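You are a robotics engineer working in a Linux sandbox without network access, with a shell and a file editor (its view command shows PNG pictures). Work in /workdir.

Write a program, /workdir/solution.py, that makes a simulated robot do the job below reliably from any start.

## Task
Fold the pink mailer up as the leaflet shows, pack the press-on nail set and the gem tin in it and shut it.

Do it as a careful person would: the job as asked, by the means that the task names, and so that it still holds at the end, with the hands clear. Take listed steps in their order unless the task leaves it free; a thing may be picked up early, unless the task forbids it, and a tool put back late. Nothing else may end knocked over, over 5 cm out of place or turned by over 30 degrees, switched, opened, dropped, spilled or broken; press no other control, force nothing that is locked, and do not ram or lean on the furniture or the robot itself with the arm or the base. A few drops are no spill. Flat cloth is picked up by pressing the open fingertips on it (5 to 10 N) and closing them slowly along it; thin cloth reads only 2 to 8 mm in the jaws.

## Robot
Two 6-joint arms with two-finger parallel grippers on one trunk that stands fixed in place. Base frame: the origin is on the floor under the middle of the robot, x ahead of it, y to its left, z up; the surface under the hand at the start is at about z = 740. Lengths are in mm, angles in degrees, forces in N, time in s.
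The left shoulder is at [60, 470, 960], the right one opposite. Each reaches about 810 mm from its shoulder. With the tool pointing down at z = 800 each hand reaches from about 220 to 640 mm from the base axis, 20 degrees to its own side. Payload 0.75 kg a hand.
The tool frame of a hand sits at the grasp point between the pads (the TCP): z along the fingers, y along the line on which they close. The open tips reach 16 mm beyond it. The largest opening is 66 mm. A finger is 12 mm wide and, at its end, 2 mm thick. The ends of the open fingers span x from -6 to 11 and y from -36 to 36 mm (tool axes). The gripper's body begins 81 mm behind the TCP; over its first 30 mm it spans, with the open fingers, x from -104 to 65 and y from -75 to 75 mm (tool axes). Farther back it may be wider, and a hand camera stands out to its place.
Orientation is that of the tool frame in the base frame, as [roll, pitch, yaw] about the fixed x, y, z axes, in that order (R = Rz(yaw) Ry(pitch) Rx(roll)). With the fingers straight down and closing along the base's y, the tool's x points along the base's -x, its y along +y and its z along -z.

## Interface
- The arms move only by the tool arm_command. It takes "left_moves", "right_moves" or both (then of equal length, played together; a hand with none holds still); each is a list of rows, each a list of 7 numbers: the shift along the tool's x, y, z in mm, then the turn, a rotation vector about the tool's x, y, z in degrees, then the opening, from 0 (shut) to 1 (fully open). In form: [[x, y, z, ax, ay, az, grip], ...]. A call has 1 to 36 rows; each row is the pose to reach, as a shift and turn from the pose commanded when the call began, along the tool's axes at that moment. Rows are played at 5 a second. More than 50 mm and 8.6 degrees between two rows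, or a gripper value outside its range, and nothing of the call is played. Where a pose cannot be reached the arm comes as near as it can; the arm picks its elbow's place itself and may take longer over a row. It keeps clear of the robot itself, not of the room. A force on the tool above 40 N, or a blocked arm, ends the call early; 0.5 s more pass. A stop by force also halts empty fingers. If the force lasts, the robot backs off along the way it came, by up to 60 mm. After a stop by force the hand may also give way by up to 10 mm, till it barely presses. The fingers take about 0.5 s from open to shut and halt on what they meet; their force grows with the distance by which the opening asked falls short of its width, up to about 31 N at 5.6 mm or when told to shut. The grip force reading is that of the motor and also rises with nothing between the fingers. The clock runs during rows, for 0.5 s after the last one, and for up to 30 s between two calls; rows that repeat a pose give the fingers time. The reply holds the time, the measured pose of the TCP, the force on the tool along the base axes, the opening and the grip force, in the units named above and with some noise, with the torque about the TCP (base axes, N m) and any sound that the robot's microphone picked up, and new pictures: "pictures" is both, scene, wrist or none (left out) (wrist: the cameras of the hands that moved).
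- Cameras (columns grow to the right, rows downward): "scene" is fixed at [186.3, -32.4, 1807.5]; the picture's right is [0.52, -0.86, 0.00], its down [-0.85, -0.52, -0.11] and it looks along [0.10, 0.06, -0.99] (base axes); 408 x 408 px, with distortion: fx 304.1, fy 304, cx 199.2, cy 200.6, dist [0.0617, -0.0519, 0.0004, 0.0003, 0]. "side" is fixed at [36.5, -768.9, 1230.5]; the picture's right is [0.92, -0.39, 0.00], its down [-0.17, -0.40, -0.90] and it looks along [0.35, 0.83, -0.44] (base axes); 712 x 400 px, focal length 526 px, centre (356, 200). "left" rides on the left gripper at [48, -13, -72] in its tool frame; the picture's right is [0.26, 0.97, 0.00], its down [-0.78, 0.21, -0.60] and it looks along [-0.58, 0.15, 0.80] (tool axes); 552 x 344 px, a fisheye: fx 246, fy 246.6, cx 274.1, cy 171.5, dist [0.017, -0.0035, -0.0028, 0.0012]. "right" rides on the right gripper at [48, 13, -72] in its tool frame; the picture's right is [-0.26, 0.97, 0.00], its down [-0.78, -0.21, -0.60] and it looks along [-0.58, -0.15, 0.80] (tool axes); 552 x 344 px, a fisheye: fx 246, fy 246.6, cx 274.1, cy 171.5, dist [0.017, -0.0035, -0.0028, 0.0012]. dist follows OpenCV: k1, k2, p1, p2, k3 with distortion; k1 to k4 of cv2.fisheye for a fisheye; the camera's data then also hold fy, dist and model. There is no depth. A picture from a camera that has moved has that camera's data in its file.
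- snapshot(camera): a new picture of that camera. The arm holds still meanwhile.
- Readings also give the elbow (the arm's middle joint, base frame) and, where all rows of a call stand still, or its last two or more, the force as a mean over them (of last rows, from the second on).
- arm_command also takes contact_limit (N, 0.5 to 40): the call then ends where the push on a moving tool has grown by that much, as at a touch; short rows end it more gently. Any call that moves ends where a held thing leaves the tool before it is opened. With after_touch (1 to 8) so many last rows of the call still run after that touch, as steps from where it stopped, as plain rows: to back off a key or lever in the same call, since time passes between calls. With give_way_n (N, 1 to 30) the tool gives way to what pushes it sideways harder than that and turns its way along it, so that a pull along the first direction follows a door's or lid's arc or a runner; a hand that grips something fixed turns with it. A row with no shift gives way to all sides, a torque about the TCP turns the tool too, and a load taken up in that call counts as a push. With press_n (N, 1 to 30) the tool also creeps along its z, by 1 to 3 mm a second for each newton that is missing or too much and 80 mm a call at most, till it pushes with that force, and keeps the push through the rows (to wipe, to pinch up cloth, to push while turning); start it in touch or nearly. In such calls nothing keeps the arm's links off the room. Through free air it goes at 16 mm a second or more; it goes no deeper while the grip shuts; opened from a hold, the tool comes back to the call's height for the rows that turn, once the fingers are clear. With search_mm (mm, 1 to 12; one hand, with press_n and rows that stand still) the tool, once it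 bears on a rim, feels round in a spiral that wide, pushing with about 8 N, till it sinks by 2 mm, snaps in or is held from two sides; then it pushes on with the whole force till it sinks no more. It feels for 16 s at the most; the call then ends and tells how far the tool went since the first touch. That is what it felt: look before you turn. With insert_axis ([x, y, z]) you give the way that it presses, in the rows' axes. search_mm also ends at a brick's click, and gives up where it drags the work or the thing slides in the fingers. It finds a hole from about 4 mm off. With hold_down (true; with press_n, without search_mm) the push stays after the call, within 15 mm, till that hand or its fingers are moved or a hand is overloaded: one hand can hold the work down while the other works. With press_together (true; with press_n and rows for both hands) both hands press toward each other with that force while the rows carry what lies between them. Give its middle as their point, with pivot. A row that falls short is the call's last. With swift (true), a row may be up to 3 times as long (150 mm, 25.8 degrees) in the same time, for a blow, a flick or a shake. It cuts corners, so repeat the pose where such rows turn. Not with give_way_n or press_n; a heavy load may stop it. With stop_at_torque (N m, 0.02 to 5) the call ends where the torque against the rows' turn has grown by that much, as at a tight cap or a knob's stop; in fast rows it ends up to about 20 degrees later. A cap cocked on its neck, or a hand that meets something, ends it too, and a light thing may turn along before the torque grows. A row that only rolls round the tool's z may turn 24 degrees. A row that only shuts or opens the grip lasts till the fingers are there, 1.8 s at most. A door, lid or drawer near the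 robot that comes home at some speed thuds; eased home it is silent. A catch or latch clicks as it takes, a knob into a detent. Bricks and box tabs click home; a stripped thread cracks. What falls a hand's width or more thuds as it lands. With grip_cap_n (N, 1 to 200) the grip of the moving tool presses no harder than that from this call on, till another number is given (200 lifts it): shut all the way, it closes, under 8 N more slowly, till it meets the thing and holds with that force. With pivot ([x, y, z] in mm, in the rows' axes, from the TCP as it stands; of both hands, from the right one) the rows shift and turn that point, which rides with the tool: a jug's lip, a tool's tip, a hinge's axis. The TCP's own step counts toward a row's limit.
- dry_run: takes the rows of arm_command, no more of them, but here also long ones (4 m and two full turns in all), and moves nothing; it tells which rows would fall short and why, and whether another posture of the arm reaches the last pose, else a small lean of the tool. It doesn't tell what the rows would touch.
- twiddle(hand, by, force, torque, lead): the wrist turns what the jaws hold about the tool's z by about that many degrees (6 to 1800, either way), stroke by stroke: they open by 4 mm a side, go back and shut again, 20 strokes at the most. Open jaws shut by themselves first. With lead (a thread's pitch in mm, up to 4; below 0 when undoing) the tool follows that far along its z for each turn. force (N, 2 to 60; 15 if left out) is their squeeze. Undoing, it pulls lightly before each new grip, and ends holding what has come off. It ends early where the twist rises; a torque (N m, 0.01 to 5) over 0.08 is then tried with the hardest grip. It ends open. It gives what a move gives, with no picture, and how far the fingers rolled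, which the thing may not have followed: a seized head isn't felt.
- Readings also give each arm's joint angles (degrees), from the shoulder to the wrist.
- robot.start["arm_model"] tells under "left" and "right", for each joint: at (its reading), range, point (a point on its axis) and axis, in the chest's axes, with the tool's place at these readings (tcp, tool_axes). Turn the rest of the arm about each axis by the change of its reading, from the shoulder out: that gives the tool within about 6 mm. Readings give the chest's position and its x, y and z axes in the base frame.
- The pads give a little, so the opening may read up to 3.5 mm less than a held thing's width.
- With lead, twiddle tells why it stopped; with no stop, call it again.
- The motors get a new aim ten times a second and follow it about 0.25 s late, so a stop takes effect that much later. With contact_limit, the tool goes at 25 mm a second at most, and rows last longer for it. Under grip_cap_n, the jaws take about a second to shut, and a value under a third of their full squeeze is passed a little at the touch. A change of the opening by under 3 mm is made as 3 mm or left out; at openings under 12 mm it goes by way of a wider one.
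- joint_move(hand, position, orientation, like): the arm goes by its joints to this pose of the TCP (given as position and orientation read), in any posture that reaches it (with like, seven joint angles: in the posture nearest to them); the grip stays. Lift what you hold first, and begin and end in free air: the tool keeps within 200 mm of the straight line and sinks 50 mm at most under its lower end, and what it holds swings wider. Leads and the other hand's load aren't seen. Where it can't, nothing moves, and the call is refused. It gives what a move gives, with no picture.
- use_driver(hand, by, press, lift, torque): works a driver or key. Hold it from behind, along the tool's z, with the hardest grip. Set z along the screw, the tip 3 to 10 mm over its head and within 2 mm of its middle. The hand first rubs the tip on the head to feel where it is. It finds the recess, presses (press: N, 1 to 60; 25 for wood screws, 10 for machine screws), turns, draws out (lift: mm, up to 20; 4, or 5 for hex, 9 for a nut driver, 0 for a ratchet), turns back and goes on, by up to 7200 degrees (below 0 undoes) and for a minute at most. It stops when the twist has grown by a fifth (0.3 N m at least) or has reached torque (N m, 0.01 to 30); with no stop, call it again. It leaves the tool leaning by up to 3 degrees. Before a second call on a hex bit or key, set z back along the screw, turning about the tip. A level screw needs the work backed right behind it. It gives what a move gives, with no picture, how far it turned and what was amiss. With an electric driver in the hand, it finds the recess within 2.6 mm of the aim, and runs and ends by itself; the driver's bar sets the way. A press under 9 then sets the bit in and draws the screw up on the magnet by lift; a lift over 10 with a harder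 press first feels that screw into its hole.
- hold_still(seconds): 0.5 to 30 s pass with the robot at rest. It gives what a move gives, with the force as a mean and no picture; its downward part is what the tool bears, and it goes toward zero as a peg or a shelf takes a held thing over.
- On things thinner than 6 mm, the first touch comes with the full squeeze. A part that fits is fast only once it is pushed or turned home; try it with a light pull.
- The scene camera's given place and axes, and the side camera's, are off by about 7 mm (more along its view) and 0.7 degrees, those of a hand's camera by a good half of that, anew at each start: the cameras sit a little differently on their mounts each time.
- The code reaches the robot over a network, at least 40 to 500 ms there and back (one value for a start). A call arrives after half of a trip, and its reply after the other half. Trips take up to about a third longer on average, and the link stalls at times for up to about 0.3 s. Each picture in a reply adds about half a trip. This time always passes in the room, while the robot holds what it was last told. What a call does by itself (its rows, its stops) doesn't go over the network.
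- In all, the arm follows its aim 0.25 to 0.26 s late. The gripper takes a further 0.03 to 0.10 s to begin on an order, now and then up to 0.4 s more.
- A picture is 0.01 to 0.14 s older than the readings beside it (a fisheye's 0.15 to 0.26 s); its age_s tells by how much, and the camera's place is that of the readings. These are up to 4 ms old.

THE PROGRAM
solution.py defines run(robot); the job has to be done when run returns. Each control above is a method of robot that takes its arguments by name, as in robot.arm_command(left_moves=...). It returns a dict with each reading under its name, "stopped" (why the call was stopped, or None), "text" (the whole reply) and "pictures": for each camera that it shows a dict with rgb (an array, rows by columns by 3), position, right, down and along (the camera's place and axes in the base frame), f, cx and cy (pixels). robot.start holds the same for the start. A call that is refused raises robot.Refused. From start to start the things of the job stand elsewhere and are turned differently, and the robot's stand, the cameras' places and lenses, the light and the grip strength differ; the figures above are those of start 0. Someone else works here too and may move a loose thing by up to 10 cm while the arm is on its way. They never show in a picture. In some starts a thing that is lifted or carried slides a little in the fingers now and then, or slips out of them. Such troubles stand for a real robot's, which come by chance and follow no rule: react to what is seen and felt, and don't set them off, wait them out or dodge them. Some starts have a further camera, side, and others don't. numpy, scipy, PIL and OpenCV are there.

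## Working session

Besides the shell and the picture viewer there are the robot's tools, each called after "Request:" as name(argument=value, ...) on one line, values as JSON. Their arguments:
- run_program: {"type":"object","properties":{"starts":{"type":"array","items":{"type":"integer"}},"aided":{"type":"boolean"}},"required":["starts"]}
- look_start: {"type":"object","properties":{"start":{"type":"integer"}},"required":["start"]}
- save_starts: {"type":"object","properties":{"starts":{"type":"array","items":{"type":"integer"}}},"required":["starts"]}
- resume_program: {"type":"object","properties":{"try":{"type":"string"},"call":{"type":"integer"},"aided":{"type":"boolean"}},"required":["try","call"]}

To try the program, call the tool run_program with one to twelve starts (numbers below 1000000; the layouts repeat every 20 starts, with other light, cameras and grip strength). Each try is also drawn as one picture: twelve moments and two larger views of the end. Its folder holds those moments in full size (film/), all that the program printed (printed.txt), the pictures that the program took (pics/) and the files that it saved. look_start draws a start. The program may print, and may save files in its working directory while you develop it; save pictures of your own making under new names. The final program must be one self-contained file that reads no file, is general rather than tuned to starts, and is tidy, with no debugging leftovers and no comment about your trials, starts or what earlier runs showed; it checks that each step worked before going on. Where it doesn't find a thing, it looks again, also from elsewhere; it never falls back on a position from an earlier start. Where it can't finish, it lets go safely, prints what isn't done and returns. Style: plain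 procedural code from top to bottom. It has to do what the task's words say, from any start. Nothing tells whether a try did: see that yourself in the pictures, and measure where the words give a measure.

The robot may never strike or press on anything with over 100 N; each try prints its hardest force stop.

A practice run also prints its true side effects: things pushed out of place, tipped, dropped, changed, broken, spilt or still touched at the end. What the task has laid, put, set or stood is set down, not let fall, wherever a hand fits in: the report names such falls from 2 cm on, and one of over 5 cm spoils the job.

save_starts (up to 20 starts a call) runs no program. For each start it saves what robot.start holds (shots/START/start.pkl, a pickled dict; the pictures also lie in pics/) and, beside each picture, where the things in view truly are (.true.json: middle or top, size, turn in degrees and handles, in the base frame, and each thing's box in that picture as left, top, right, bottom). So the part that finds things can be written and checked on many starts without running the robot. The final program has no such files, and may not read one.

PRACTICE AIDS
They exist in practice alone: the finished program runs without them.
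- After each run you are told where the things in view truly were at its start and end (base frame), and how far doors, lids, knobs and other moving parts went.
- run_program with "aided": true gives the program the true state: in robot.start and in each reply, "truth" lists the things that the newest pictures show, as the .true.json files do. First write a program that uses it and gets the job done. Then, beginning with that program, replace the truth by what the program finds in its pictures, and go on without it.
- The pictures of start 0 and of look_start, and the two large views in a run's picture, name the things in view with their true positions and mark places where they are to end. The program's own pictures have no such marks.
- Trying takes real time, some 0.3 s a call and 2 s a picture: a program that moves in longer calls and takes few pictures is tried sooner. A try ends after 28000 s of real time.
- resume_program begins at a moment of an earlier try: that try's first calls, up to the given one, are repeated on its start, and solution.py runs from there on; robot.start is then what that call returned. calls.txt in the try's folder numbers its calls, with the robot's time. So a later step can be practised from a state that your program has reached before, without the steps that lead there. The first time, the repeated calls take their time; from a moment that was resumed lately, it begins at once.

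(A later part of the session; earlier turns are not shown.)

```bash
cd /workdir && cat src/a_core.py src/c_move.py src/g_run.py
```

```text
"""Folds the pink mailer as its leaflet shows, packs the nail set and the gem tin in it and shuts it.

Lengths are in mm, angles in degrees and forces in N. The mailer's frame has its origin under the middle of its
floor, x toward the lid, y to the left and z up. One hand holds the card down while the other folds; as the card
springs back, each crease is bent well past its final angle.
"""
import itertools
import re

import cv2
import numpy as np
from scipy.linalg import block_diag
from scipy.ndimage import map_coordinates
from scipy.spatial.transform import Rotation

TABLE = 740
HANDS = ('left', 'right')
OTHER = {'left': 'right', 'right': 'left'}
SIDE = {'left': 1, 'right': -1}
TRIES = 4
S = {}


class Stopped(Exception):
    """A move was cut short."""


class Unfinished(Exception):
    """A part of the job can't be done."""


# ---------------------------------------------------------------- geometry

def V(*values):
    return np.array(values, float)


def cs(angle):
    return np.cos(np.radians(angle)), np.sin(np.radians(angle))


def Rx(angle):
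    c, s = cs(angle)
    return np.array([[1, 0, 0], [0, c, -s], [0, s, c]])


def Ry(angle):
    c, s = cs(angle)
    return np.array([[c, 0, s], [0, 1, 0], [-s, 0, c]])


def Rz(angle):
    c, s = cs(angle)
    return np.array([[c, -s, 0], [s, c, 0], [0, 0, 1]])


def turn(vector):
    return cv2.Rodrigues(np.radians(V(*vector)))[0]


def turn_between(R0, R1):
    return Rotation.from_matrix(R0.T @ R1).as_rotvec(degrees=True)


def ramp(x, *knots):
    """The broken line through the (x, value) knots, at x."""
    return np.interp(x, *zip(*knots))


def sweep(first, last, step):
    return np.linspace(first, last, int(abs(last - first) / step) + 2)


# ---------------------------------------------------------------- the arms

TIPS = V(4, 0, 18)                                  # the point between the fingertips, in the tool's frame
STIFFNESS = V(85, 265, 227, 78, 60, 15)             # N m per radian at each joint
FRICTION = V(0.3, 0.6, 0.45, 0.25, 0.25, 0.3)       # how far each joint trails its command
SAG = V(0, -0.25, 0.15, 0, 0, 0)
MIDDLE = V(380, 0, TABLE)


def shoulder(hand):
    return V(60, 470 * SIDE[hand], 960.2)


def chain(hand, q):
    """The tool's place and turn, and a point on each joint's axis and those axes."""
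    s, base = -SIDE[hand], shoulder(hand)
    waist = Rz(s * q[0])
    upper = waist @ Ry(q[1])
    lower = upper @ Ry(q[2])
    rolled = lower @ Rz(s * q[3])
    R = rolled @ Ry(q[4]) @ Rz(s * q[5])
    elbow = base + upper @ V(59.55, 0, 300)
    wrist = elbow + lower[:, 2] * 300
    axes = [V(0, 0, s), waist[:, 1], waist[:, 1], s * lower[:, 2], rolled[:, 1], s * R[:, 2]]
    return wrist + R[:, 2] * 199.75, R, np.array([base, base, elbow, wrist, wrist, wrist]), np.array(axes)


def joints(hand, p, R):
    s, w = -SIDE[hand], p - R[:, 2] * 199.75 - shoulder(hand)
    upper, crank = np.hypot(59.55, 300), np.arctan2(59.55, 300)
    bend = np.arccos(np.clip((w @ w - upper ** 2 - 300 ** 2) / (600 * upper), -1, 1))
    rise = np.arctan2(np.hypot(w[0], w[1]), w[2]) - np.arctan2(300 * np.sin(bend), upper + 300 * np.cos(bend))
    waist = np.arctan2(w[1], w[0])
    M = (Rz(np.degrees(waist)) @ Ry(np.degrees(rise + bend))).T @ R
    return np.degrees([s * waist, rise - crank, bend + crank, s * np.arctan2(M[1, 2], M[0, 2]),
                       np.arccos(np.clip(M[2, 2], -1, 1)), s * np.arctan2(M[2, 1], -M[2, 0])])


def errors(fit, camera):
    """A camera's turn and shift on its mount, then its arm's turn and shift as a whole and the joints' offsets."""
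    return V(*[fit[camera, i] for i in range(18)])


def true_pose(hand, q, fit):
    e = errors(fit, hand)
    p, R = chain(hand, q + e[12:])[:2]
    B = turn(e[6:9])
    return B @ (p - MIDDLE) + MIDDLE + e[9:12], B @ R


def joints_for(hand, aim):
    """The joint readings at which the fingertips are truly where the aim says; the roll stays within its range."""
    e = errors(S['fit'], hand)
    B = turn(e[6:9])
    q = joints(hand, B.T @ (aim['p'] - aim['R'] @ TIPS - MIDDLE - e[9:12]) + MIDDLE, B.T @ aim['R'])
    q[5] = (q[5] + 172) % 360 - 172
    return np.clip(q - e[12:], -172, 172)


def read_pose(hand):
    reply = S['reply']
    return V(*reply[hand + '_position']), Rotation.from_euler('xyz', reply[hand + '_orientation'], True).as_matrix()


# ---------------------------------------------------------------- the mailer

def mirrored(points):
    return [(x, -y) for x, y in points[::-1]]


def blank_panels():
    """For each panel of the flat blank: its parent, a point on its crease, the crease's axis and its outline."""
    across = {'floor': (None, 0, 0, [(-51.5, 88.3), (51.5, 88.3)]),
              'front': ('floor', -51.5, 1, [(-102, 3), (-111, 13), (-111, 84), (-51.5, 84)]),
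              'back': ('floor', 51.5, -1, [(51.5, 84), (110.7, 84)]),
              'lid': ('back', 110.7, -1, [(110.7, 77), (210, 77)]),
              'tuck': ('lid', 210, -1, [(210, 72.5), (243, 72.5), (254, 69), (260.5, 60), (263, 50)])}
    ear = [(55, 85), (107.5, 85), (107.5, 108), (93, 133), (55, 133)]
    along = {'front ear': ('front', 85, [(-x, y) for x, y in ear[::-1]]),
             'back ear': ('back', 85, ear),
             'outer wall': ('floor', 88.3, [(-52.5, 88.3), (52.5, 88.3), (52.5, 147.2), (-52.5, 147.2)]),
             'wall top': ('outer wall', 147.2, [(-50, 147.2), (50, 147.2), (50, 154.1), (-50, 154.1)]),
             'inner wall': ('wall top', 154.1, [(-48.5, 154.1), (48.5, 154.1), (45.5, 212), (-45.5, 212)]),
             'wing': ('lid', 77, [(112, 77), (202, 77), (201, 82), (184.5, 127.5), (160, 127.5), (151, 125.3),
                                  (133, 112.5), (123.5, 103), (113, 82)])}
    panels = {name: (parent, V(x, 0, 1.5), V(0, way, 0), (half + mirrored(half))[::-1])
              for name, (parent, x, way, half) in across.items()}
    for hand, (name, (parent, y, outline)) in itertools.product(HANDS, along.items()):
        s = SIDE[hand]
        panels[f'{hand} {name}'] = (parent if parent in across else f'{hand} {parent}', V(0, s * y, 1.5), V(s, 0, 0),
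                                    outline if s > 0 else mirrored(outline))
    return panels


def blank_edges():
    """Points along the panels' outlines: where they lie, the way out of the panel, and the panel's number."""
    rows = []
    for number, (_, _, _, outline) in enumerate(PANELS.values()):
        for a, b in zip(np.array(outline), np.roll(outline, -1, 0)):
            length = np.linalg.norm(b - a)
            for u in np.linspace(0, 1, int(length / 6) + 1, endpoint=False):
                rows.append([*(a + (b - a) * u), 1.5, (b - a)[1] / length, (a - b)[0] / length, 0, number, u > 0])
    rows = np.array(rows)
    return rows[:, :3], rows[:, 3:6], rows[:, 6].astype(int), rows[:, 7] > 0


PANELS = blank_panels()
EDGE, EDGE_OUT, EDGE_PANEL, EDGE_STRAIGHT = blank_edges()
FOLD = {name: re.sub('wall top|inner wall', 'hem', name) for name in PANELS}    # a hem's two creases bend alike
UPRIGHT = {'front': 90, 'back': 90}


def frames(folds):
    """The turn and shift that take each panel from the flat blank to its place at these fold angles."""
    found = {}
    for name, (parent, crease, axis, _) in PANELS.items():
        R0, t0 = found.get(parent, (np.eye(3), np.zeros(3)))
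        R = turn(axis * folds.get(FOLD[name], 0))
        found[name] = R0 @ R, R0 @ (crease - R @ crease) + t0
    return found


def on(name, folds, point):
    """Where a point of the flat blank comes to lie with its panel, and the panel's inward normal."""
    R, t = frames(folds)[name]
    return R @ V(*point) + t, R[:, 2]


def placing(fit):
    return Rz(fit['yaw']), V(fit['x'], fit['y'], TABLE)


def outline(fit):
    """The edge points in the base frame, with the way out of their panel and its normal."""
    MR, Mt = placing(fit)
    R, t = (np.array(part) for part in zip(*frames(fit).values()))
    R, t = (MR @ R)[EDGE_PANEL], (t @ MR.T + Mt)[EDGE_PANEL]
    return np.einsum('nij,nj->ni', R, EDGE) + t, np.einsum('nij,nj->ni', R, EDGE_OUT), R[:, :, 2]


# ---------------------------------------------------------------- moving

def lean(hand, tilt, spin, heading=90):
    """The tool's turn with the fingers leaning inward from the hand's side. At spin 0 the camera is nearest to
    the robot, at 90 it is on the outside."""
    c, s = cs(-SIDE[hand] * heading)
    return turn(tilt * V(s, -c, 0)) @ Rz(-SIDE[hand] * spin) @ Ry(180)


def aim_at(p, R, gap=0, force=(0, 0, 0)):
    """An aim in the base frame: the point between the fingertips, the tool's turn, the opening and the push."""
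    return {'p': V(*p), 'R': R, 'gap': gap, 'force': V(*force), 'finger': 0, 'rows': 0, 'stuck': False}


def at(p, R, gap=0, force=(0, 0, 0), finger=(0, 0, 0)):
    """An aim in the mailer's frame. With finger, p is the tip of the finger that lies that way."""
    MR, Mt = placing(S['fit'])
    which = np.sign(R[:, 1] @ finger)
    return dict(aim_at(MR @ (V(*p) - R[:, 1] * which * gap / 2) + Mt, MR @ R, gap, MR @ V(*force)), finger=which)


def shifted(aim, x=0, y=0, z=0):
    return aim_at(aim['p'] + Rz(S['fit']['yaw']) @ V(x, y, z), aim['R'], aim['gap'])


def backed(aim, distance):
    return aim_at(aim['p'] - aim['R'][:, 2] * distance, aim['R'], aim['gap'])


def slowly(aim, rows):
    return dict(aim, rows=rows)


def tip_height(hand):
    p, R = true_pose(hand, joints(hand, *read_pose(hand)), S['fit'])
    return (p + R @ (TIPS + V(0, S['aim'][hand]['finger'] * S['reply'][hand + '_opening'] / 2, 0)))[2] - TABLE


def adopt(hand):
    """Takes the hand's measured pose as its aim."""
    S['joints'][hand] = joints(hand, *read_pose(hand))
    p, R = true_pose(hand, S['joints'][hand], S['fit'])
    S['aim'][hand] = aim_at(p + R @ TIPS, R, S['aim'][hand]['gap'])


def split(hand, aims, step, swing):
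    """The way through the aims, one aim a row."""
    a, way = S['aim'][hand], []
    for b in aims:
        rotation = turn_between(a['R'], b['R'])
        needs = np.linalg.norm([(b['p'] - a['p']) / step, rotation / swing, (b['force'] - a['force']) / 3], axis=1)
        for u in np.linspace(0, 1, (b['rows'] or int(needs.max()) + 1) + 1)[1:]:
            way.append(dict(b, R=a['R'] @ turn(rotation * u),
                            **{key: a[key] + (b[key] - a[key]) * u for key in ('p', 'gap', 'force')}))
        a = b
    return way


def command(hand, aim):
    """The pose to command, beyond the aim by the joints' friction and by what they yield to the push."""
    q = joints_for(hand, aim)
    if not aim['stuck']:
        S['drag'][hand] = np.clip(S['drag'][hand] + (q - S['joints'][hand]) / 0.4, -1, 1)
    S['joints'][hand], S['aim'][hand] = q, aim
    p, R, points, axes = chain(hand, q)
    touch = p + R @ (TIPS + V(0, aim['finger'] * aim['gap'] / 2, 0))
    torque = np.sum(axes * np.cross((touch - points) / 1000, aim['force']), 1)
    return (*chain(hand, q + S['drag'][hand] * FRICTION + SAG + np.degrees(torque / STIFFNESS))[:2], aim['gap'])


def bridge(a, b):
    """Rows from the poses a to the poses b, each within the limits of a row."""
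    rotation = {hand: turn_between(a[hand][1], b[hand][1]) for hand in HANDS}
    count = max(max(np.linalg.norm(b[hand][0] - a[hand][0]) / 49, np.linalg.norm(rotation[hand]) / 8.4)
                for hand in HANDS)
    return [{hand: (a[hand][0] + (b[hand][0] - a[hand][0]) * u, a[hand][1] @ turn(rotation[hand] * u), b[hand][2])
             for hand in HANDS} for u in np.linspace(0, 1, int(count) + 2)[1:]]


def row_to(hand, p, R, gap):
    p0, R0 = S['told'][hand]
    return [*map(float, [*R0.T @ (p - p0), *turn_between(R0, R), np.clip(gap / 66, 0, 1)])]


def note(reply):
    S['reply'] = reply
    S['clicks'] += reply['text'].count('heard: click')
    return reply


def go(plans, step=30, swing=7, carrying=False, **options):
    """Takes each hand in plans through its list of aims; the other keeps its place and its push."""
    ways = {hand: split(hand, plans.get(hand, [slowly(S['aim'][hand], 1)]), step, swing) for hand in HANDS}
    path = [{hand: command(hand, way[min(i, len(way) - 1)]) for hand, way in ways.items()}
            for i in range(max(map(len, ways.values())))]
    cuts = 0
    while path:
        rows, sources = [], []
        for i, poses in enumerate(path):
            rows += bridge(rows[-1] if rows else S['told'], poses)
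            sources += [i] * (len(rows) - len(sources))
        moves = {hand + '_moves': [row_to(hand, *row[hand]) for row in rows[:36]] for hand in HANDS
                 if hand in plans or np.linalg.norm(rows[:36][-1][hand][0] - S['told'][hand][0]) > 0.2}
        reply = note(S['robot'].arm_command(pictures='none', **moves, **options))
        # card that slides out of a pinch counts as a lost load
        cut = re.search(r'out of reach.*?row (\d+)', reply['text']) \
            or not carrying and re.search(r'row (\d+).*left the tool', reply['stopped'] or '')
        played = int(cut[1]) if cut else min(len(rows), 36)
        for hand in HANDS:
            if reply['stopped'] or hand + ' hand out of reach' in reply['text']:
                S['told'][hand] = read_pose(hand)
                S['adrift'].add(hand)
            elif hand + '_moves' in moves:
                S['told'][hand] = rows[played - 1][hand][:2]
        cuts += bool(cut)
        if cuts > 8 or reply['stopped'] and not cut:
            for hand in HANDS:
                adopt(hand)
            raise Stopped(reply['stopped'] or 'out of reach')
        path = path[sources[played - 1] + 1 if cut or played == len(rows) else sources[played]:]


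def anchor(hand):
    """After a call that was cut short, finds the arm's commanded pose anew from where the arm comes to rest."""
    if hand in S['adrift']:
        S['adrift'].remove(hand)
        home = S['aim'][hand]
        for share, way in ((1, V(1, 1, 1)), (1, V(1, 1, 1)), (1 / 2, V(-1, -1, -1)), (1 / 3, V(1, -1, 1)), (1 / 4, V(-1, 1, -1))):
            move(hand, [shifted(home, *15 * way), slowly(home, 3)])
            (p, R), (p0, R0), told = read_pose(hand), chain(hand, S['joints'][hand])[:2], S['told'][hand]
            S['told'][hand] = told[0] + share * (p - p0), told[1] @ turn(share * turn_between(R0, R))


def move(hand, aims, step=30, **options):
    go({hand: aims}, step, **options)


def dwell(seconds):
    note(S['robot'].hold_still(seconds=seconds))


def against(hand, aims, step, share):
    """Moves one hand while the holding hand bears a share of its sideways push."""
    holding = S['aim'][OTHER[hand]]
    way = [slowly(aim, 1) for aim in split(hand, aims, step, 6)]
    counter = [dict(holding, force=holding['force'] * V(0, 0, 1) - share * aim['force'] * V(1, 1, 0), rows=1)
               for aim in way]
    go({hand: way, OTHER[hand]: counter})


def in_mailer(place):
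    return (place[:2] - (fold('x'), fold('y'))) @ Rz(fold('yaw'))[:2, :2]


def route(hand, goal, height):
    """Up to height, across with the joints turning evenly, and down to the goal. Once the lid stands, the hand
    turns only beside the mailer."""
    def ends(aim):
        above = shifted(aim, z=max(0, TABLE + height - aim['p'][2]))
        out = max(0, 200 - in_mailer(aim['p'])[1] * SIDE[hand]) * (fold('back') > 60)
        return above, shifted(above, y=out * SIDE[hand])

    (up, a), (down, b) = ends(S['aim'][hand]), ends(goal)
    qa, qb = joints_for(hand, a), joints_for(hand, b)
    way = [up, a]
    for u in np.linspace(0, 1, int(abs(qb - qa).max() / 7.5) + 2)[1:-1]:
        R = true_pose(hand, qa + (qb - qa) * u, S['fit'])[1]
        way.append(aim_at(a['p'] + (b['p'] - a['p']) * u, R, a['gap'] + (b['gap'] - a['gap']) * u))
    return way + [b, down, goal]


def travel(hand, goal, height, **options):
    go({hand: route(hand, goal, height)}, 45, 8.2, **options)


def outpost(hand):
    """The place beside the mailer from which a hand looks at it."""
    R = Rz(np.clip(fold('yaw'), -10, 10))
    return aim_at(placing(S['fit'])[1] + R @ V(0, 240 * SIDE[hand], 135), R @ lean(hand, 15, 90), 66)


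def look(*hands, ahead=0, **expected):
    """Measures the mailer with the scene camera and from these hands' outposts."""
    expected = {name.replace('_', ' '): angle for name, angle in expected.items()}
    for extra in (0, 40, -40):
        if hands:
            go({hand: route(hand, shifted(outpost(hand), ahead + extra, 0, abs(extra)), 100) for hand in hands}, 45, 8.2)
        for hand in hands:
            anchor(hand)
        if measure([take(camera) for camera in ('scene', *hands)], expected):
            return
    raise Unfinished('the mailer is not to be seen')


def fold(name):
    return S['fit'].get(name, 0)


# ---------------------------------------------------------------- the job

def attempts(done, complaint, passable=None):
    """Counts the attempts at a step till done() holds; after the last one, passable() will do."""
    for attempt in range(TRIES):
        if done():
            return
        yield attempt
    if not (passable or done)():
        raise Unfinished(complaint)


def back_off():
    """Takes both hands away from the work the way that their fingers came."""
    for _ in range(TRIES):
        try:
            opened = {hand: dict(aim, gap=min(66, S['reply'][hand + '_opening'] + 8)) for hand, aim in S['aim'].items()}
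            go({hand: [slowly(shifted(aim), 4), backed(aim, 60), shifted(backed(aim, 60), z=40)]
                for hand, aim in opened.items()}, 15, grip_cap_n=200)
            return stand_aside()
        except Stopped:
            pass


def persist(step, *arguments):
    """Does a step; if a move is stopped, backs off, looks at what it has left and starts the step again."""
    for _ in range(TRIES):
        try:
            if step is not lay_out:
                drag(ROUGH)
            return step(*arguments)
        except Stopped as stop:
            reason = stop
            back_off()
            look(*HANDS)
    raise Unfinished(f'the hands keep being stopped ({reason})')


def run(robot):
    begin(robot)
    try:
        persist(lay_out)
        lid_hand = S['lid hand']
        persist(start_creases, lid_hand)
        persist(raise_front, OTHER[lid_hand])
        persist(raise_back, lid_hand)
        S['place'] = WORKPLACE
        persist(drag, EXACT)
        for hand in HANDS:
            persist(fold_ears, hand)
        for hand in HANDS:
            persist(fold_side, hand)
        for item in WIDTH:
            persist(pack, item)
        persist(fold_tuck, 'right')
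        for hand in HANDS:
            persist(fold_wing, hand)
        persist(shut, 'right')
        stand_aside()
        print('The mailer is folded, packed and shut.')
    except (Unfinished, Stopped, robot.Refused) as trouble:
        print(f'The job is not finished: {trouble}.')
        back_off()
```

```bash
cd /workdir && cat dev.py x2.py mk lgl lg
```

```text
# ================================================================ development harness
import pickle, copy, glob, traceback, time
np.set_printoptions(precision=1, suppress=True, linewidth=200)
D = {'n': 0, 'log': [], 'T': {}, 'marks': []}
def log(*a):
    with open('log.txt', 'a') as f: print(*a, file=f)
def fm(v, d=0): return '(' + ' '.join('%.*f' % (d, x) for x in v) + ')'
TN = {'front': 'front wall', 'back': 'back wall', 'lid': 'lid', 'tuck': 'tuck flap'}
def tname(n): return 'pink mailer ' + TN.get(n, n.replace('wing', 'lid wing'))
def short(n): return ''.join(w[0] for w in n.split()) + ('i' if 'wing' in n else '')
def state(): return copy.deepcopy({k: v for k, v in S.items() if k not in ('robot', 'reply')})
class Spy:
    def __init__(s, robot): s.r = robot; s.start = robot.start; s.Refused = robot.Refused
    def __getattr__(s, name):
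        def f(**kw):
            r = getattr(s.r, name)(**kw); D['n'] += 1
            for t in r.get('truth') or []: D['T'][t['name']] = t
            D['log'].append((name, dict(n=D['n'], S=state(), kw=kw), r))
            if r.get('stopped'): log(D['n'], 'STOP', r['stopped'][:110])
            for l in r['text'].split('\n'):
                if 'out of reach' in l: log(D['n'], 'SHORT', l[:10], l[58:130]); break
                if 'heard' in l: log(D['n'], l)
            return r
        return f
def truth_line():
    T = D['T']; f = S['fit']; m = T.get('pink mailer')
    if not m: return fm([f['x'], f['y'], f['yaw']]) + ' ' + ' '.join('%s=%.0f' % (short(n), f[n]) for n in S['bent'])
    o = fm([f['x'], f['y'], f['yaw']]) + 'e' + fm([f['x'] - m['centre'][0], f['y'] - m['centre'][1], f['yaw'] - m['yaw'] - 90], 1) + (' TILT%d' % m['tilt'] if m['tilt'] else '')
    for n in PANELS:
        t = T.get(tname(n))
        if t and (abs(t['now'] - f.get(FOLD[n], 0)) > 3 or FOLD[n] in D.get('show', ())): o += ' %s=%.0f/%.0f' % (short(n), f.get(FOLD[n], 0), t['now'])
    return o
def wrap(name, after):
    inner = globals()[name]
    def f(*a, **k):
        r = inner(*a, **k); after(r, *a, **k); return r
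    globals()[name] = f
def _measure(r, views, expected):
    D['show'] = list(expected); log(D['n'], 'see' if r else 'LOST', ''.join(v['camera'][0] for v in views), truth_line(), 'd%.2f' % doubt(views, S['fit']))
def _learn(r, view):
    if not r or D.get('verbose'): log(D['n'], 'learn', view['camera'], r)
def _cal(r, *a):
    log(D['n'], 'cal', truth_line(), *[c[0] + fm(errors(S['fit'], c)[:6 if c == 'scene' else 18], 1) for c in ('scene',) + HANDS])
wrap('measure', _measure); wrap('learn', _learn); wrap('calibrate', _cal)
def mark(tag):
    D['marks'].append((tag, D['n'], state())); log(D['n'], '##', tag, 't=%.0f' % S['reply']['time'])
def restore(robot, run, n):
    d = pickle.load(open(glob.glob('/workdir/runs/%s/marks.pkl' % run)[0], 'rb'))
    S.update([m for m in d if m[1] == n][-1][2]); S['robot'] = robot; S['reply'] = robot.start; D['n'] = n
real_run = globals().get('run')
def run(robot):
    spy = Spy(robot); D['log'].append(('start', dict(n=0), robot.start))
    for t in robot.start.get('truth') or []: D['T'][t['name']] = t
    try: (globals().get('main') or real_run)(spy)
    except Exception: log(traceback.format_exc()[-900:])
    pickle.dump(D['log'], open('log.pkl', 'wb')); pickle.dump(D['marks'], open('marks.pkl', 'wb'))
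def _persist(step, *a):
    mark(step.__name__ + ' ' + ' '.join(map(str, a))); return real_persist(step, *a)
real_persist = persist; persist = _persist
def _item(r, view, item, near, within, top=TABLE + 17):
    t = [t for k, t in D['T'].items() if item in k and 'goal' not in k]
    if t: log(D['n'], 'item', view['camera'][0], item[:4], fm(t[0]['centre']), r and 'e' + fm(r[0] - t[0]['centre'][:2], 1) + ('a%.0f' % ((r[1] - t[0]['yaw'] + 90) % 180 - 90) if item == 'nail set' else ''))
wrap('find_item', _item)
_print = print
def print(*a, **k):
    if not k: log('PRINT', *a)
    _print(*a, **k)
def restore_at(robot, run, n):
    l = pickle.load(open('/workdir/runs/%s/log.pkl' % run, 'rb'))
    k = [i for i, e in enumerate(l) if e[1]['n'] == n][0]
    S.update(l[k][1]['S']); 
    if k + 1 < len(l) and l[k][0] == 'snapshot':
        for key in ('fit', 'bent', 'spread'): S[key] = l[k + 1][1]['S'][key]
    S['robot'] = robot; S['reply'] = robot.start; D['n'] = n
def tipnow(h):
    p, R = true_pose(h, joints(h, *read_pose(h)), S['fit']); return p + R @ TIPS
def tell(tag=''):
    MR, Mt = placing(S['fit'])
    log(D['n'], tag, *['%s%s e%s F%s g%.0f' % (h[0], fm(MR.T @ (tipnow(h) - Mt)), fm(MR.T @ (tipnow(h) - S['aim'][h]['p']), 1), fm(MR.T @ S['reply'][h + '_force']), S['reply'][h + '_opening']) for h in HANDS])
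def see(tag='', *cams):
    for c in cams or ('scene',):
        try: S['robot'].snapshot(camera=c)
        except Exception: pass
    T = D['T']; m = T['pink mailer']; MR, Mt = placing(S['fit'])
    o = ' '.join('%s=%.0f' % (short(n), T[tname(n)]['now']) for n in PANELS if tname(n) in T and n != 'floor' and abs(T[tname(n)]['now']) > 1.5)
    log(D['n'], tag, *['%s%s e%s F%s' % (h[0].upper(), fm(MR.T @ (tipnow(h) - Mt)), fm(MR.T @ (tipnow(h) - S['aim'][h]['p'])), fm(MR.T @ S['reply'][h + '_force'])) for h in D.get('hands', HANDS)], '|', o, '|', fm(m['centre']), m['yaw'] + 90, m['tilt'] or '')
real_go = go
def go(plans, *a, **k):
    real_go(plans, *a, **k)
    if D.get('watch'):
        D['hands'] = [h for h in plans][:1]; see('w', 'scene', *D['watch'][1:])
def carry_on(robot, *options):
    best = []
    for run_, n in options:
        t = [float(l.split('t=')[-1]) for l in open('/workdir/runs/%s/log.txt' % run_) if l.startswith('%d ##' % n)][-1]
        m = [m for m in pickle.load(open('/workdir/runs/%s/marks.pkl' % run_, 'rb')) if m[1] == n][-1]
        best.append((abs(t - robot.start['time']) + sum(np.linalg.norm(m[2]['told'][h][0] - robot.start[h + '_position']) for h in HANDS), run_, n, m[0]))
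    _, run_, n, tag = min(best); restore(robot, run_, n); log('resume', run_, n)
    g = globals(); g['begin'] = lambda r: None; inner = g['persist']; D['skip'] = tag
    def skipping(step, *a):
        name = step.__name__ + ' ' + ' '.join(map(str, a))
        if D['skip'] and name != D['skip']: return
        D['skip'] = None
        if name.strip() == D.get('until'): mark(name); raise KeyboardInterrupt
        inner(step, *a)
    g['persist'] = skipping
    try: real_run(robot)
    except KeyboardInterrupt: pass
def watched(*names, cams=()):
    for name in names:
        def f(hand, *a, inner=globals()[name], **k):
            D['watch'] = (1, *[hand if c == 'own' else OTHER[hand] if c == 'other' else c for c in cams])
            try: return inner(hand, *a, **k)
            finally: D['watch'] = None
        globals()[name] = f
def stepwise(*names, cams=()):
    def single(hand, aims, step=30, **o):
        for aim in aims: go({hand: [aim]}, step, **o)
    for name in names:
        def f(hand, *a, inner=globals()[name], **k):
            g = globals(); keep = g['move']; g['move'] = single
            D['watch'] = (1, *[hand if c == 'own' else OTHER[hand] if c == 'other' else c for c in cams])
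            try: return inner(hand, *a, **k)
            finally: D['watch'] = None; g['move'] = keep
        globals()[name] = f
def main(robot):
    stepwise('close_lid',cams=('own','side'))
    r=globals()['restore']
    def rr(*a): r(*a); S.setdefault('place',WORKPLACE)
    globals()['restore']=rr
    carry_on(robot,('085_start2',490),('085_start1',483),('085_start7',498))
#!/bin/sh
cat src/*.py dev.py $1 > solution.py
cat runs/$1*/log.txt | sed -E 's/ [lr]([fb]e|wt|iw|ow)=-?[0-9]+(\/[0-9]+)?//g; s/stopped in |\(the readings.*|; the commanded.*//g' | cut -c1-150 | awk -v a=${2:-0} '($1+0>=a || $1+0==0)'
#!/usr/bin/env python3
import sys,glob,re
drop=sys.argv[2] if len(sys.argv)>2 and sys.argv[2] else 'NOTHING'
first=int(sys.argv[3]) if len(sys.argv)>3 else 0
for d in sorted(glob.glob('/workdir/runs/%s*'%(sys.argv[1]+('' if '_' in sys.argv[1] else '_start')))):
    print('==',d.split('/')[-1]); out=[]; last=None
    for l in open(d+'/log.txt'):
        l=l.rstrip(); l=re.sub(r' s\(.*','',l); l=re.sub(r'\(the readings are from.*|stopped in |\(1 is at the shoulder\)| on the tool passed its limit','',l)
        n=l.split(' ')[0]
        if re.search(drop,l) or (n.isdigit() and int(n)<first) or re.match(r'\s+[~^]+$',l): continue
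        k=re.sub(r'[\d.]+','',l)[:52] if 'SHORT' in l else None
        if k and k==last: out[-1][1]+=1; continue
        last=k; out.append([l[:200],1])
    if len(out)>70: out=out[:40]+[['...',1]]+out[-30:]
    for l,n in out: print(l+(' x%d'%n if n>1 else ''))
```

```bash
cd /workdir && cat src/b_see.py src/d_prep.py
```

```text
# ---------------------------------------------------------------- seeing

PLAY = {'scene': V(0.03, 0.03, 0.03, 0.3, 0.3, 0.3), 'left': V(0.2, 0.2, 0.2, 0.7, 0.7, 0.7),
        'right': V(0.2, 0.2, 0.2, 0.7, 0.7, 0.7)}


def given_pose(picture):
    axes = np.c_[picture['right'], picture['down'], picture['along']]
    return Rotation.from_matrix(axes).as_matrix(), V(*picture['position'])


def camera_pose(view, fit, nudge=np.zeros(6)):
    camera = view['camera']
    R, t = view['given']
    if camera in HANDS:
        p, tool = true_pose(camera, view['joints'], fit)
        R, t = tool @ S['mount'][camera][0], p + tool @ S['mount'][camera][1]
    e = errors(fit, camera)[:6] + nudge
    return R @ turn(e[:3]), t + R @ e[3:]


def project(view, pose, points):
    x, y, z = ((points - pose[1]) @ pose[0]).T
    if view.get('model') == 'fisheye':
        r = np.hypot(x, y) + 1e-9
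        angle = np.minimum(np.arctan2(r, z), 1.7)
        scale = angle * np.polyval([*view['dist'][::-1], 1], angle ** 2) / r
        u, v = x * scale, y * scale
    else:
        k1, k2, p1, p2, k3 = view.get('dist', np.zeros(5))
        x, y = x / z, y / z
        r2 = x * x + y * y
        scale = np.polyval([k3, k2, k1, 1], np.minimum(r2, 1.5))
        u, v = x * scale + 2 * p1 * x * y + p2 * (r2 + 2 * x * x), y * scale + p1 * (r2 + 2 * y * y) + 2 * p2 * x * y
    return np.c_[view['f'] * u + view['cx'], view.get('fy', view['f']) * v + view['cy']]


def from_above(view, image, middle, half, pitch, z=TABLE):
    """The image laid on the level plane at z, rows along x and columns along y, and the places of its cells."""
    steps = np.arange(-(half // pitch), half // pitch + 1) * pitch
    places = np.stack(np.meshgrid(middle[0] + steps, middle[1] + steps, [z], indexing='ij'), -1)[:, :, 0]
    pixels = project(view, camera_pose(view, S['fit']), places.reshape(-1, 3)).reshape(len(steps), -1, 2)
    return cv2.remap(image.astype(np.float32), pixels.astype(np.float32), None, cv2.INTER_LINEAR), places[..., :2]


def make_view(camera, picture):
    """A picture with its colours told relative to the table's. Pink runs from -1 (table) to 1; 0 is neither."""
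    view = dict(picture, camera=camera, given=given_pose(picture))
    if camera in HANDS:
        R = view['given'][0] @ S['mount'][camera][0].T
        view['joints'] = joints(camera, view['given'][1] - R @ S['mount'][camera][1], R)
    r, g, b = cv2.split(cv2.GaussianBlur(picture['rgb'].astype(np.float32), (0, 0), 0.6) + 4)
    colour = np.dstack([np.log(r / g), np.log(b / g), np.maximum(r, g)])
    top = from_above(view, colour, (440, 0), 420, 10)[0][20:-20].reshape(-1, 3)
    top = top[top[:, 2] > 0.5 * np.percentile(top[:, 2], 95)]
    wood = np.median(top[top[:, 1] <= np.percentile(top[:, 1], 10) + 0.08], 0)
    red, blue, light = colour[..., 0] - wood[0], colour[..., 1] - wood[1], colour[..., 2] / wood[2]
    grey = red - 0.29 * blue < -0.11
    pink = np.clip((blue + 0.7 * red) / 0.23 - 1, -1, 1) * (~grey & (light > 0.3))
    return dict(view, pink=pink, white=grey & (light > 0.6), red=red, blue=blue, light=light)


def take(camera):
    return make_view(camera, S['robot'].snapshot(camera=camera)['pictures'][camera])


def cover(view, pose, points):
    """For each pixel the number, from 1 on, of the panel that it shows, given the mailer's edge points."""
    labels = np.zeros(view['pink'].shape, np.uint8)
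    corners = np.round(project(view, pose, points) * 16).astype(np.int32)
    nearness = 2 * points[:, 2] - np.linalg.norm(points - pose[1], axis=1)
    for number in np.argsort(np.bincount(EDGE_PANEL, nearness) / np.bincount(EDGE_PANEL)):
        cv2.fillPoly(labels, [corners[EDGE_PANEL == number]], int(number) + 1, shift=4)
    return labels


def covered(view, fit):
    return cover(view, camera_pose(view, fit), outline(fit)[0])


def pink_edges(view, fit, nudge, reach):
    """The edge points on the mailer's silhouette where pink ends within reach: that pixel and the way out there."""
    pose = camera_pose(view, fit, nudge)
    points, out, normal = outline(fit)
    pixels = project(view, pose, points)
    way = (project(view, pose, points + np.cross(normal, out)) - pixels)[:, ::-1] * (1, -1)
    way /= np.linalg.norm(way, axis=1, keepdims=True) + 1e-9
    way *= np.sign(np.sum(way * (project(view, pose, points + out) - pixels), 1, keepdims=True))

    def along(image, offsets):
        places = pixels[:, None] + way[:, None] * offsets[:, None]
        return map_coordinates(image, [places[..., 1], places[..., 0]], order=1)

    mask = along((cover(view, pose, points) > 0).astype(np.float32), V(-2.5, 2.5, 5))
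    rim = EDGE_STRAIGHT & (mask[:, 0] > 0.5) & (mask[:, 1:].max(1) < 0.5)
    offsets = np.arange(-reach, reach + 0.1, 0.5)
    profile = along(view['pink'], np.arange(-reach - 3, reach + 3.1, 0.5))
    drop = np.lib.stride_tricks.sliding_window_view(profile, 13, 1) @ np.sign(6 - np.arange(13)) / 6
    best = (drop - 0.4 * abs(offsets) / reach).argmax(1)
    peak = drop[np.arange(len(drop)), best]
    weight = np.clip(drop - 0.75 * peak[:, None], 0, None) * (abs(offsets - offsets[best, None]) < 3) + 1e-12
    found = np.flatnonzero(rim & (peak > 1.15))
    shift = weight @ offsets / weight.sum(1)

    # where the card's cut edge is turned away from the camera, the nearer face bounds the pink
    sight = pose[1] - points
    face = 1.5 * normal * (np.sign(np.sum(sight * normal, 1)) * (np.sum(sight * out, 1) < 0))[:, None]
    shift -= np.sum(way * (project(view, pose, points + face) - pixels), 1)
    return found, (pixels + way * shift[:, None])[found], way[found]


def refine(views, names, spread, reaches):
    """Changes the named values, whose covariance is spread, till the mailer's silhouette lies on the pink edges.

    Gives the new fit, its covariance and the share of the edges found that it explains."""
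    n = len(names)
    prior = block_diag(np.linalg.inv(spread), *[np.diag(PLAY[view['camera']] ** -2) for view in views])
    change = np.zeros(len(prior))

    def changed(d):
        return {**S['fit'], **{name: S['fit'][name] + d[i] for i, name in enumerate(names)}}, d[n:].reshape(-1, 6)

    def misfit(d):
        fit, nudges = changed(d)
        points = outline(fit)[0]
        return np.concatenate([np.sum((project(view, camera_pose(view, fit, nudge), points[found]) - pixels) * way, 1)
                               for view, nudge, (found, pixels, way) in zip(views, nudges, edges)])

    for reach in reaches:
        fit, nudges = changed(change)
        edges = [pink_edges(view, fit, nudge, reach) for view, nudge in zip(views, nudges)]
        miss = misfit(change)
        slope = np.array([misfit(change + d) - miss for d in 0.01 * np.eye(len(change))]).T / 0.01
        left = miss
        for _ in range(5):
            weight = 0.25 / (max(0.8, reach / 5) ** 2 + left ** 2)
            knowledge = slope.T @ (slope * weight[:, None]) + prior
            step = -np.linalg.solve(knowledge, slope.T @ (weight * miss) + prior @ change)
            left = miss + slope @ step
        change += step
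    return changed(change)[0], np.linalg.inv(knowledge)[:n, :n], np.sum(abs(left) < 1.5)


def doubt(views, fit):
    """How much of what the mailer should cover is seen to be bare table."""
    seen = np.concatenate([view['pink'][covered(view, fit) > 0] for view in views])
    return (np.sum(seen < -0.3) + 1) / (np.sum(abs(seen) > 0.3) + 1)


def search(view):
    """Finds the mailer, folded as it is, anywhere on the table."""
    seen, places = from_above(view, view['pink'], MIDDLE, 560, 4)
    options = []
    for yaw in range(-60, 61, 4) if S['bent'] else range(-180, 180, 4):
        guess = dict(S['fit'], yaw=yaw)
        shape = from_above(view, covered(view, guess) > 0, (guess['x'], guess['y']), 280, 4)[0]
        _, score, _, (column, row) = cv2.minMaxLoc(cv2.matchTemplate(seen, shape, cv2.TM_CCORR))
        options.append((score, *places[row + len(shape) // 2, column + len(shape) // 2], yaw))
    S['fit'].update(zip(('x', 'y', 'yaw'), max(options)[1:]))


def merit(view, fit):
    """How much pink the mailer covers, less how unevenly each panel is shaded."""
    labels = covered(view, fit)
    card = (labels > 0) & (view['pink'] > 0.3)
    panel = labels[card]
    uneven = sum((values - (np.bincount(panel, values) / (np.bincount(panel) + 1e-9))[panel]) ** 2
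                 for values in (np.log(view['light'][card]) / 0.12, view['red'][card] / 0.08))
    return view['pink'][labels > 0].sum() - 0.5 * np.sum(uneven / (1 + uneven))


def scan(views, name, expected):
    """Sets a fold to the angle that fits the pictures best, leaning to the expected one."""
    S['fit'][name] = max([expected, *range(-60 if 'ear' in name else 0, 125, 4)], key=lambda angle: sum(
        merit(view, {**S['fit'], name: angle}) for view in views) - abs(angle - expected))


def measure(views, expected):
    """Updates the mailer's place and folds; expected holds the folds that were worked on. If the pictures don't
    bear that out, the mailer is searched for and all its folds are in question."""
    S['fit'].update(expected)
    S['bent'] += [name for name in expected if name not in S['bent']]
    names = ['x', 'y', 'yaw', *S['bent']]
    spread = np.diag(V(8, 8, 3, *[8 if name in expected else 3 for name in S['bent']]) ** 2)
    before = dict(S['fit'])
    for lost in (False, True, True):
        if lost:
            search(views[0])
        for _ in range(2):
            S['fit'] = refine(views, names[:3], spread[:3, :3], (12, 6))[0]
            for name in S['bent'] if lost else expected:
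                scan(views, name, before[name])
            S['fit'] = refine(views, names, spread, (8, 4, 3))[0]
        if doubt(views, S['fit']) < 0.08:
            return True
    S['fit'] = before
    return False


def find_item(view, item, near, within, top=TABLE + 17):
    """The middle of an item's top and the heading of its long side, or None."""
    pitch = 2 if view['camera'] == 'scene' else 1
    teal = view['blue'] > 0.12 - 0.1 * view['red'] * (item == 'nail set')
    mark = (view['red'] < -0.5) & (view['light'] > 0.08) & (teal == (item == 'gem tin'))
    layers, places = from_above(view, np.dstack([mark, view['white']]), near, within, pitch, top)
    mark = cv2.morphologyEx((layers[..., 0] > 0.5).astype(np.uint8), cv2.MORPH_OPEN, np.ones((4 // pitch,) * 2))
    count, labels = cv2.connectedComponents(cv2.dilate(mark, np.ones((16 // pitch,) * 2)))
    for label in sorted(range(1, count), key=lambda k: mark[labels == k].sum(), reverse=True):
        cells = places[(labels == label) & (mark > 0)]
        values, vectors = np.linalg.eigh(np.cov(cells.T) if len(cells) > 2 else np.eye(2))
        across, along = vectors.T
        ends = np.percentile(cells @ vectors, (1, 99), axis=0)
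        width, length = ends[1] - ends[0]
        middle = vectors @ ends.mean(0)
        if item == 'gem tin' and 26 < width and length < 48:
            return middle, 0
        if item == 'nail set' and 14 < width < 36 and 56 < length < 84:
            offset = (places - middle) @ across
            beside = layers[..., 1] * (abs((places - middle) @ along) < 40) * (abs(offset) < 36)
            return middle + 6 * across * np.sign(np.sum(beside * offset)), np.degrees(np.arctan2(along[1], along[0]))
    return None


# ---------------------------------------------------------------- getting ready

WORKPLACE = V(390, 0, 0)
EXACT, ROUGH = (6, 10, 2), (18, 20, 6)
# where a hand looks at the blank from: x, y on its own side, height, tilt and spin
FIRST_VIEWS = [(400, 210, 140, 10, 90), (420, 150, 130, 20, 135), (460, 110, 130, 25, 160), (300, 110, 130, 25, 0),
               (380, 90, 130, 40, -90)]
CLOSE_VIEWS = [(380, 230, 120, 18, 90), (460, 70, 90, 14, 180), (470, 90, 100, 45, 140), (290, 90, 90, 42, 0),
               (320, 130, 90, 10, 45), (400, 70, 120, 62, -90), (370, 40, 100, 8, -90), (480, 80, 90, 50, -165)]


def begin(robot):
    S.update(robot=robot, reply=robot.start, clicks=0, bent=[], packed={}, adrift=set(), mount={}, told={}, joints={},
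             drag={hand: np.zeros(6) for hand in HANDS}, aim={hand: {'gap': 66} for hand in HANDS},
             fit={'x': MIDDLE[0], 'y': 0, 'yaw': 0})
    scene = [0.5] * 3 + [5] * 3
    arm = [0.3] * 3 + [3] * 3 + [0.5] * 3 + [3] * 3 + [1.2] * 3 + [3] * 3
    S['unknown'] = ['x', 'y', 'yaw', *[('scene', i) for i in range(6)], *itertools.product(HANDS, range(18))]
    S['spread'] = np.diag(V(50, 50, 20, *scene, *arm, *arm) ** 2)
    S['fit'].update({key: 0 for key in itertools.product(('scene', *HANDS), range(18))})
    for hand in HANDS:
        (p, R), (axes, place) = read_pose(hand), given_pose(robot.start['pictures'][hand])
        S['mount'][hand] = R.T @ axes, R.T @ (place - p)
        S['told'][hand] = p, R
        adopt(hand)


def aside(hand):
    return aim_at((400, 400 * SIDE[hand], TABLE + 190), lean(hand, 0, 90), 66)


def stand_aside():
    go({hand: route(hand, aside(hand), 150) for hand in HANDS}, 45, 8.2)


def learn(view):
    """Lets one picture of the flat blank improve the mounting errors of the arms and cameras."""
    fit, spread, explained = refine([view], S['unknown'], S['spread'], (40, 25, 15, 8, 4, 3, 3))
    good = explained > 40 and doubt([view], fit) < 0.05
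    if good:
        S['fit'], S['spread'] = fit, spread
    return good


def calibrate(viewpoints):
    """Finds the flat blank and learns from it where the fingertips and the cameras truly are."""
    S['spread'][:3, :3] += np.diag(V(50, 50, 20) ** 2)
    stand_aside()
    for _ in range(TRIES):
        view = take('scene')
        search(view)
        if learn(view):
            break
    else:
        raise Unfinished('the flat mailer is not to be seen')
    offset = V(*np.clip([S['fit']['x'] - WORKPLACE[0], S['fit']['y']], (-20, -200), (20, 200)), TABLE)
    for hand in HANDS:
        s = SIDE[hand]
        for x, y, z, tilt, spin in viewpoints:
            travel(hand, aim_at(offset * V(1, s * offset[1] > 0, 1) + V(x, s * y, z), lean(hand, tilt, spin), 66), 80)
            learn(take(hand))
        travel(hand, aside(hand), 130)


def choose_workplace():
    """The hand that is to work at the lid, and a pose of the blank that brings the lid within that hand's reach
    and keeps both clear of the leaflet."""
    view = take('scene')
    white, places = from_above(view, view['white'] & (view['light'] > 0.8), (700, 0), 360, 4)
    leaflet = places[cv2.morphologyEx((white > 0.5).astype(np.uint8), cv2.MORPH_OPEN, np.ones((3, 3))) > 0]
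    leaflet = leaflet[(leaflet[:, 0] > 520) & (leaflet[:, 0] < 780)]
    options = []
    for x, y, yaw, hand in itertools.product(range(385, 364, -5), range(-75, 76, 15), range(-18, 19, 2), HANDS):
        ahead, beside = ((leaflet - (x, y)) @ Rz(yaw)[:2, :2]).T * [[1], [SIDE[hand]]]
        room = np.hypot(np.maximum(ahead - 243, 0), np.maximum(-52 - beside, 0))[beside < 250].min(initial=80) - 20
        reach = np.linalg.norm((V(x, y, 0) + Rz(yaw) @ V(221, 241 * SIDE[hand], 0) - shoulder(hand))[:2])
        cost = np.sum(V((385 - x) / 8, y / 25, yaw / 7, max(0, 22 - room) / 3, max(0, reach - 543) / 4) ** 2)
        options.append((cost - room / 500, hand, x, y, yaw))
    _, hand, *pose = min(options)
    return hand, V(*pose)


def slide_blank(now, pose):
    """Slides the mailer with one hand's fingertips on the flat card at each side."""
    def tips(hand, point, u, z, push=0):
        x, y, yaw = now + (pose - now) * u
        return aim_at(V(x, y, TABLE + z) + Rz(yaw) @ V(point[0], point[1] * SIDE[hand], 0), lean(hand, 35, 0, 75), 0,
                      (0, 0, -push))

    def handiest(hand):
        flat = [(0, 175)] + [(-78, 108), (78, 108), (155, 100)] * (not S['bent'])
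        return min(flat, key=lambda point: max(abs(tips(hand, point, u, 0)['p'][0] - 385) for u in (0, 1)))

    def slide(hand, point):
        level = tip_height(hand)
        way = tips(hand, point, 1, 0)['p'] - tips(hand, point, 0, 0)['p']
        rubbing = V(0, 0, -8) + 5.5 * way / max(8, np.linalg.norm(way))
        return [dict(tips(hand, point, u, level), force=rubbing, rows=1) for u in np.linspace(0, 1, rows)] \
            + [slowly(tips(hand, point, 1, level, 3), 4), tips(hand, point, 1, 25)]

    points = {hand: handiest(hand) for hand in HANDS}
    rows = 6 + int(np.linalg.norm((pose - now) * V(1, 1, 3)) / 9)
    go({hand: route(hand, tips(hand, points[hand], 0, 25), 90) for hand in HANDS}, 45, 8.2)
    go({hand: [tips(hand, points[hand], 0, 4), slowly(tips(hand, points[hand], 0, 3, 8), 5)] for hand in HANDS}, 10)
    go({hand: slide(hand, points[hand]) for hand in HANDS}, 10)


def slide_box(now, pose):
    """Slides the mailer with both hands' fingertips against its side walls."""
    def tips(hand, u, off, push=0, rows=0):
        x, y, yaw = now + (pose - now) * u
        out = Rz(yaw) @ V(0, SIDE[hand], 0)
        return slowly(aim_at(V(x - 8, y, TABLE + 28) + out * (93.5 + off), Rz(yaw) @ lean(hand, 45, 90), 56, -out * push), rows)

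    rows = 5 + int(np.linalg.norm((pose - now) * V(1, 1, 3)) / 9)
    go({hand: route(hand, tips(hand, 0, 50), 100) for hand in HANDS}, 45, 8.2)
    go({hand: [tips(hand, 0, 8, 0, 3), tips(hand, 0, 0, 5, 5), tips(hand, 1, 0, 5, rows), tips(hand, 1, 4, 0, 4),
               tips(hand, 1, 50, 0, 3)] for hand in HANDS})


def drag(tolerance):
    """Brings the mailer to its place if it is farther off than the tolerance in x, y or yaw, and no side is half done."""
    walls = [fold(hand + ' outer wall') for hand in HANDS]
    for attempt in range(TRIES + 2):
        now = V(fold('x'), fold('y'), fold('yaw'))
        if np.all(abs(S['place'] - now) < V(*tolerance) * (1 + attempt / 3)) or max(walls) > 10 and min(walls) < 80:
            return
        (slide_box if min(walls) >= 80 else slide_blank)(now, S['place'])
        S['fit'].update(zip(('x', 'y', 'yaw'), S['place']))
        look(*HANDS)
    raise Unfinished('the mailer cannot be brought within reach')


def lay_out():
    """Clears the table's middle, brings the blank there and chooses the hand that works at the lid."""
    calibrate(FIRST_VIEWS)
    S['lid hand'], S['place'] = choose_workplace()
    for item in WIDTH:
        make_room(item, S['place'][1])
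    look(*HANDS)
    drag(EXACT)
    calibrate(CLOSE_VIEWS)
```

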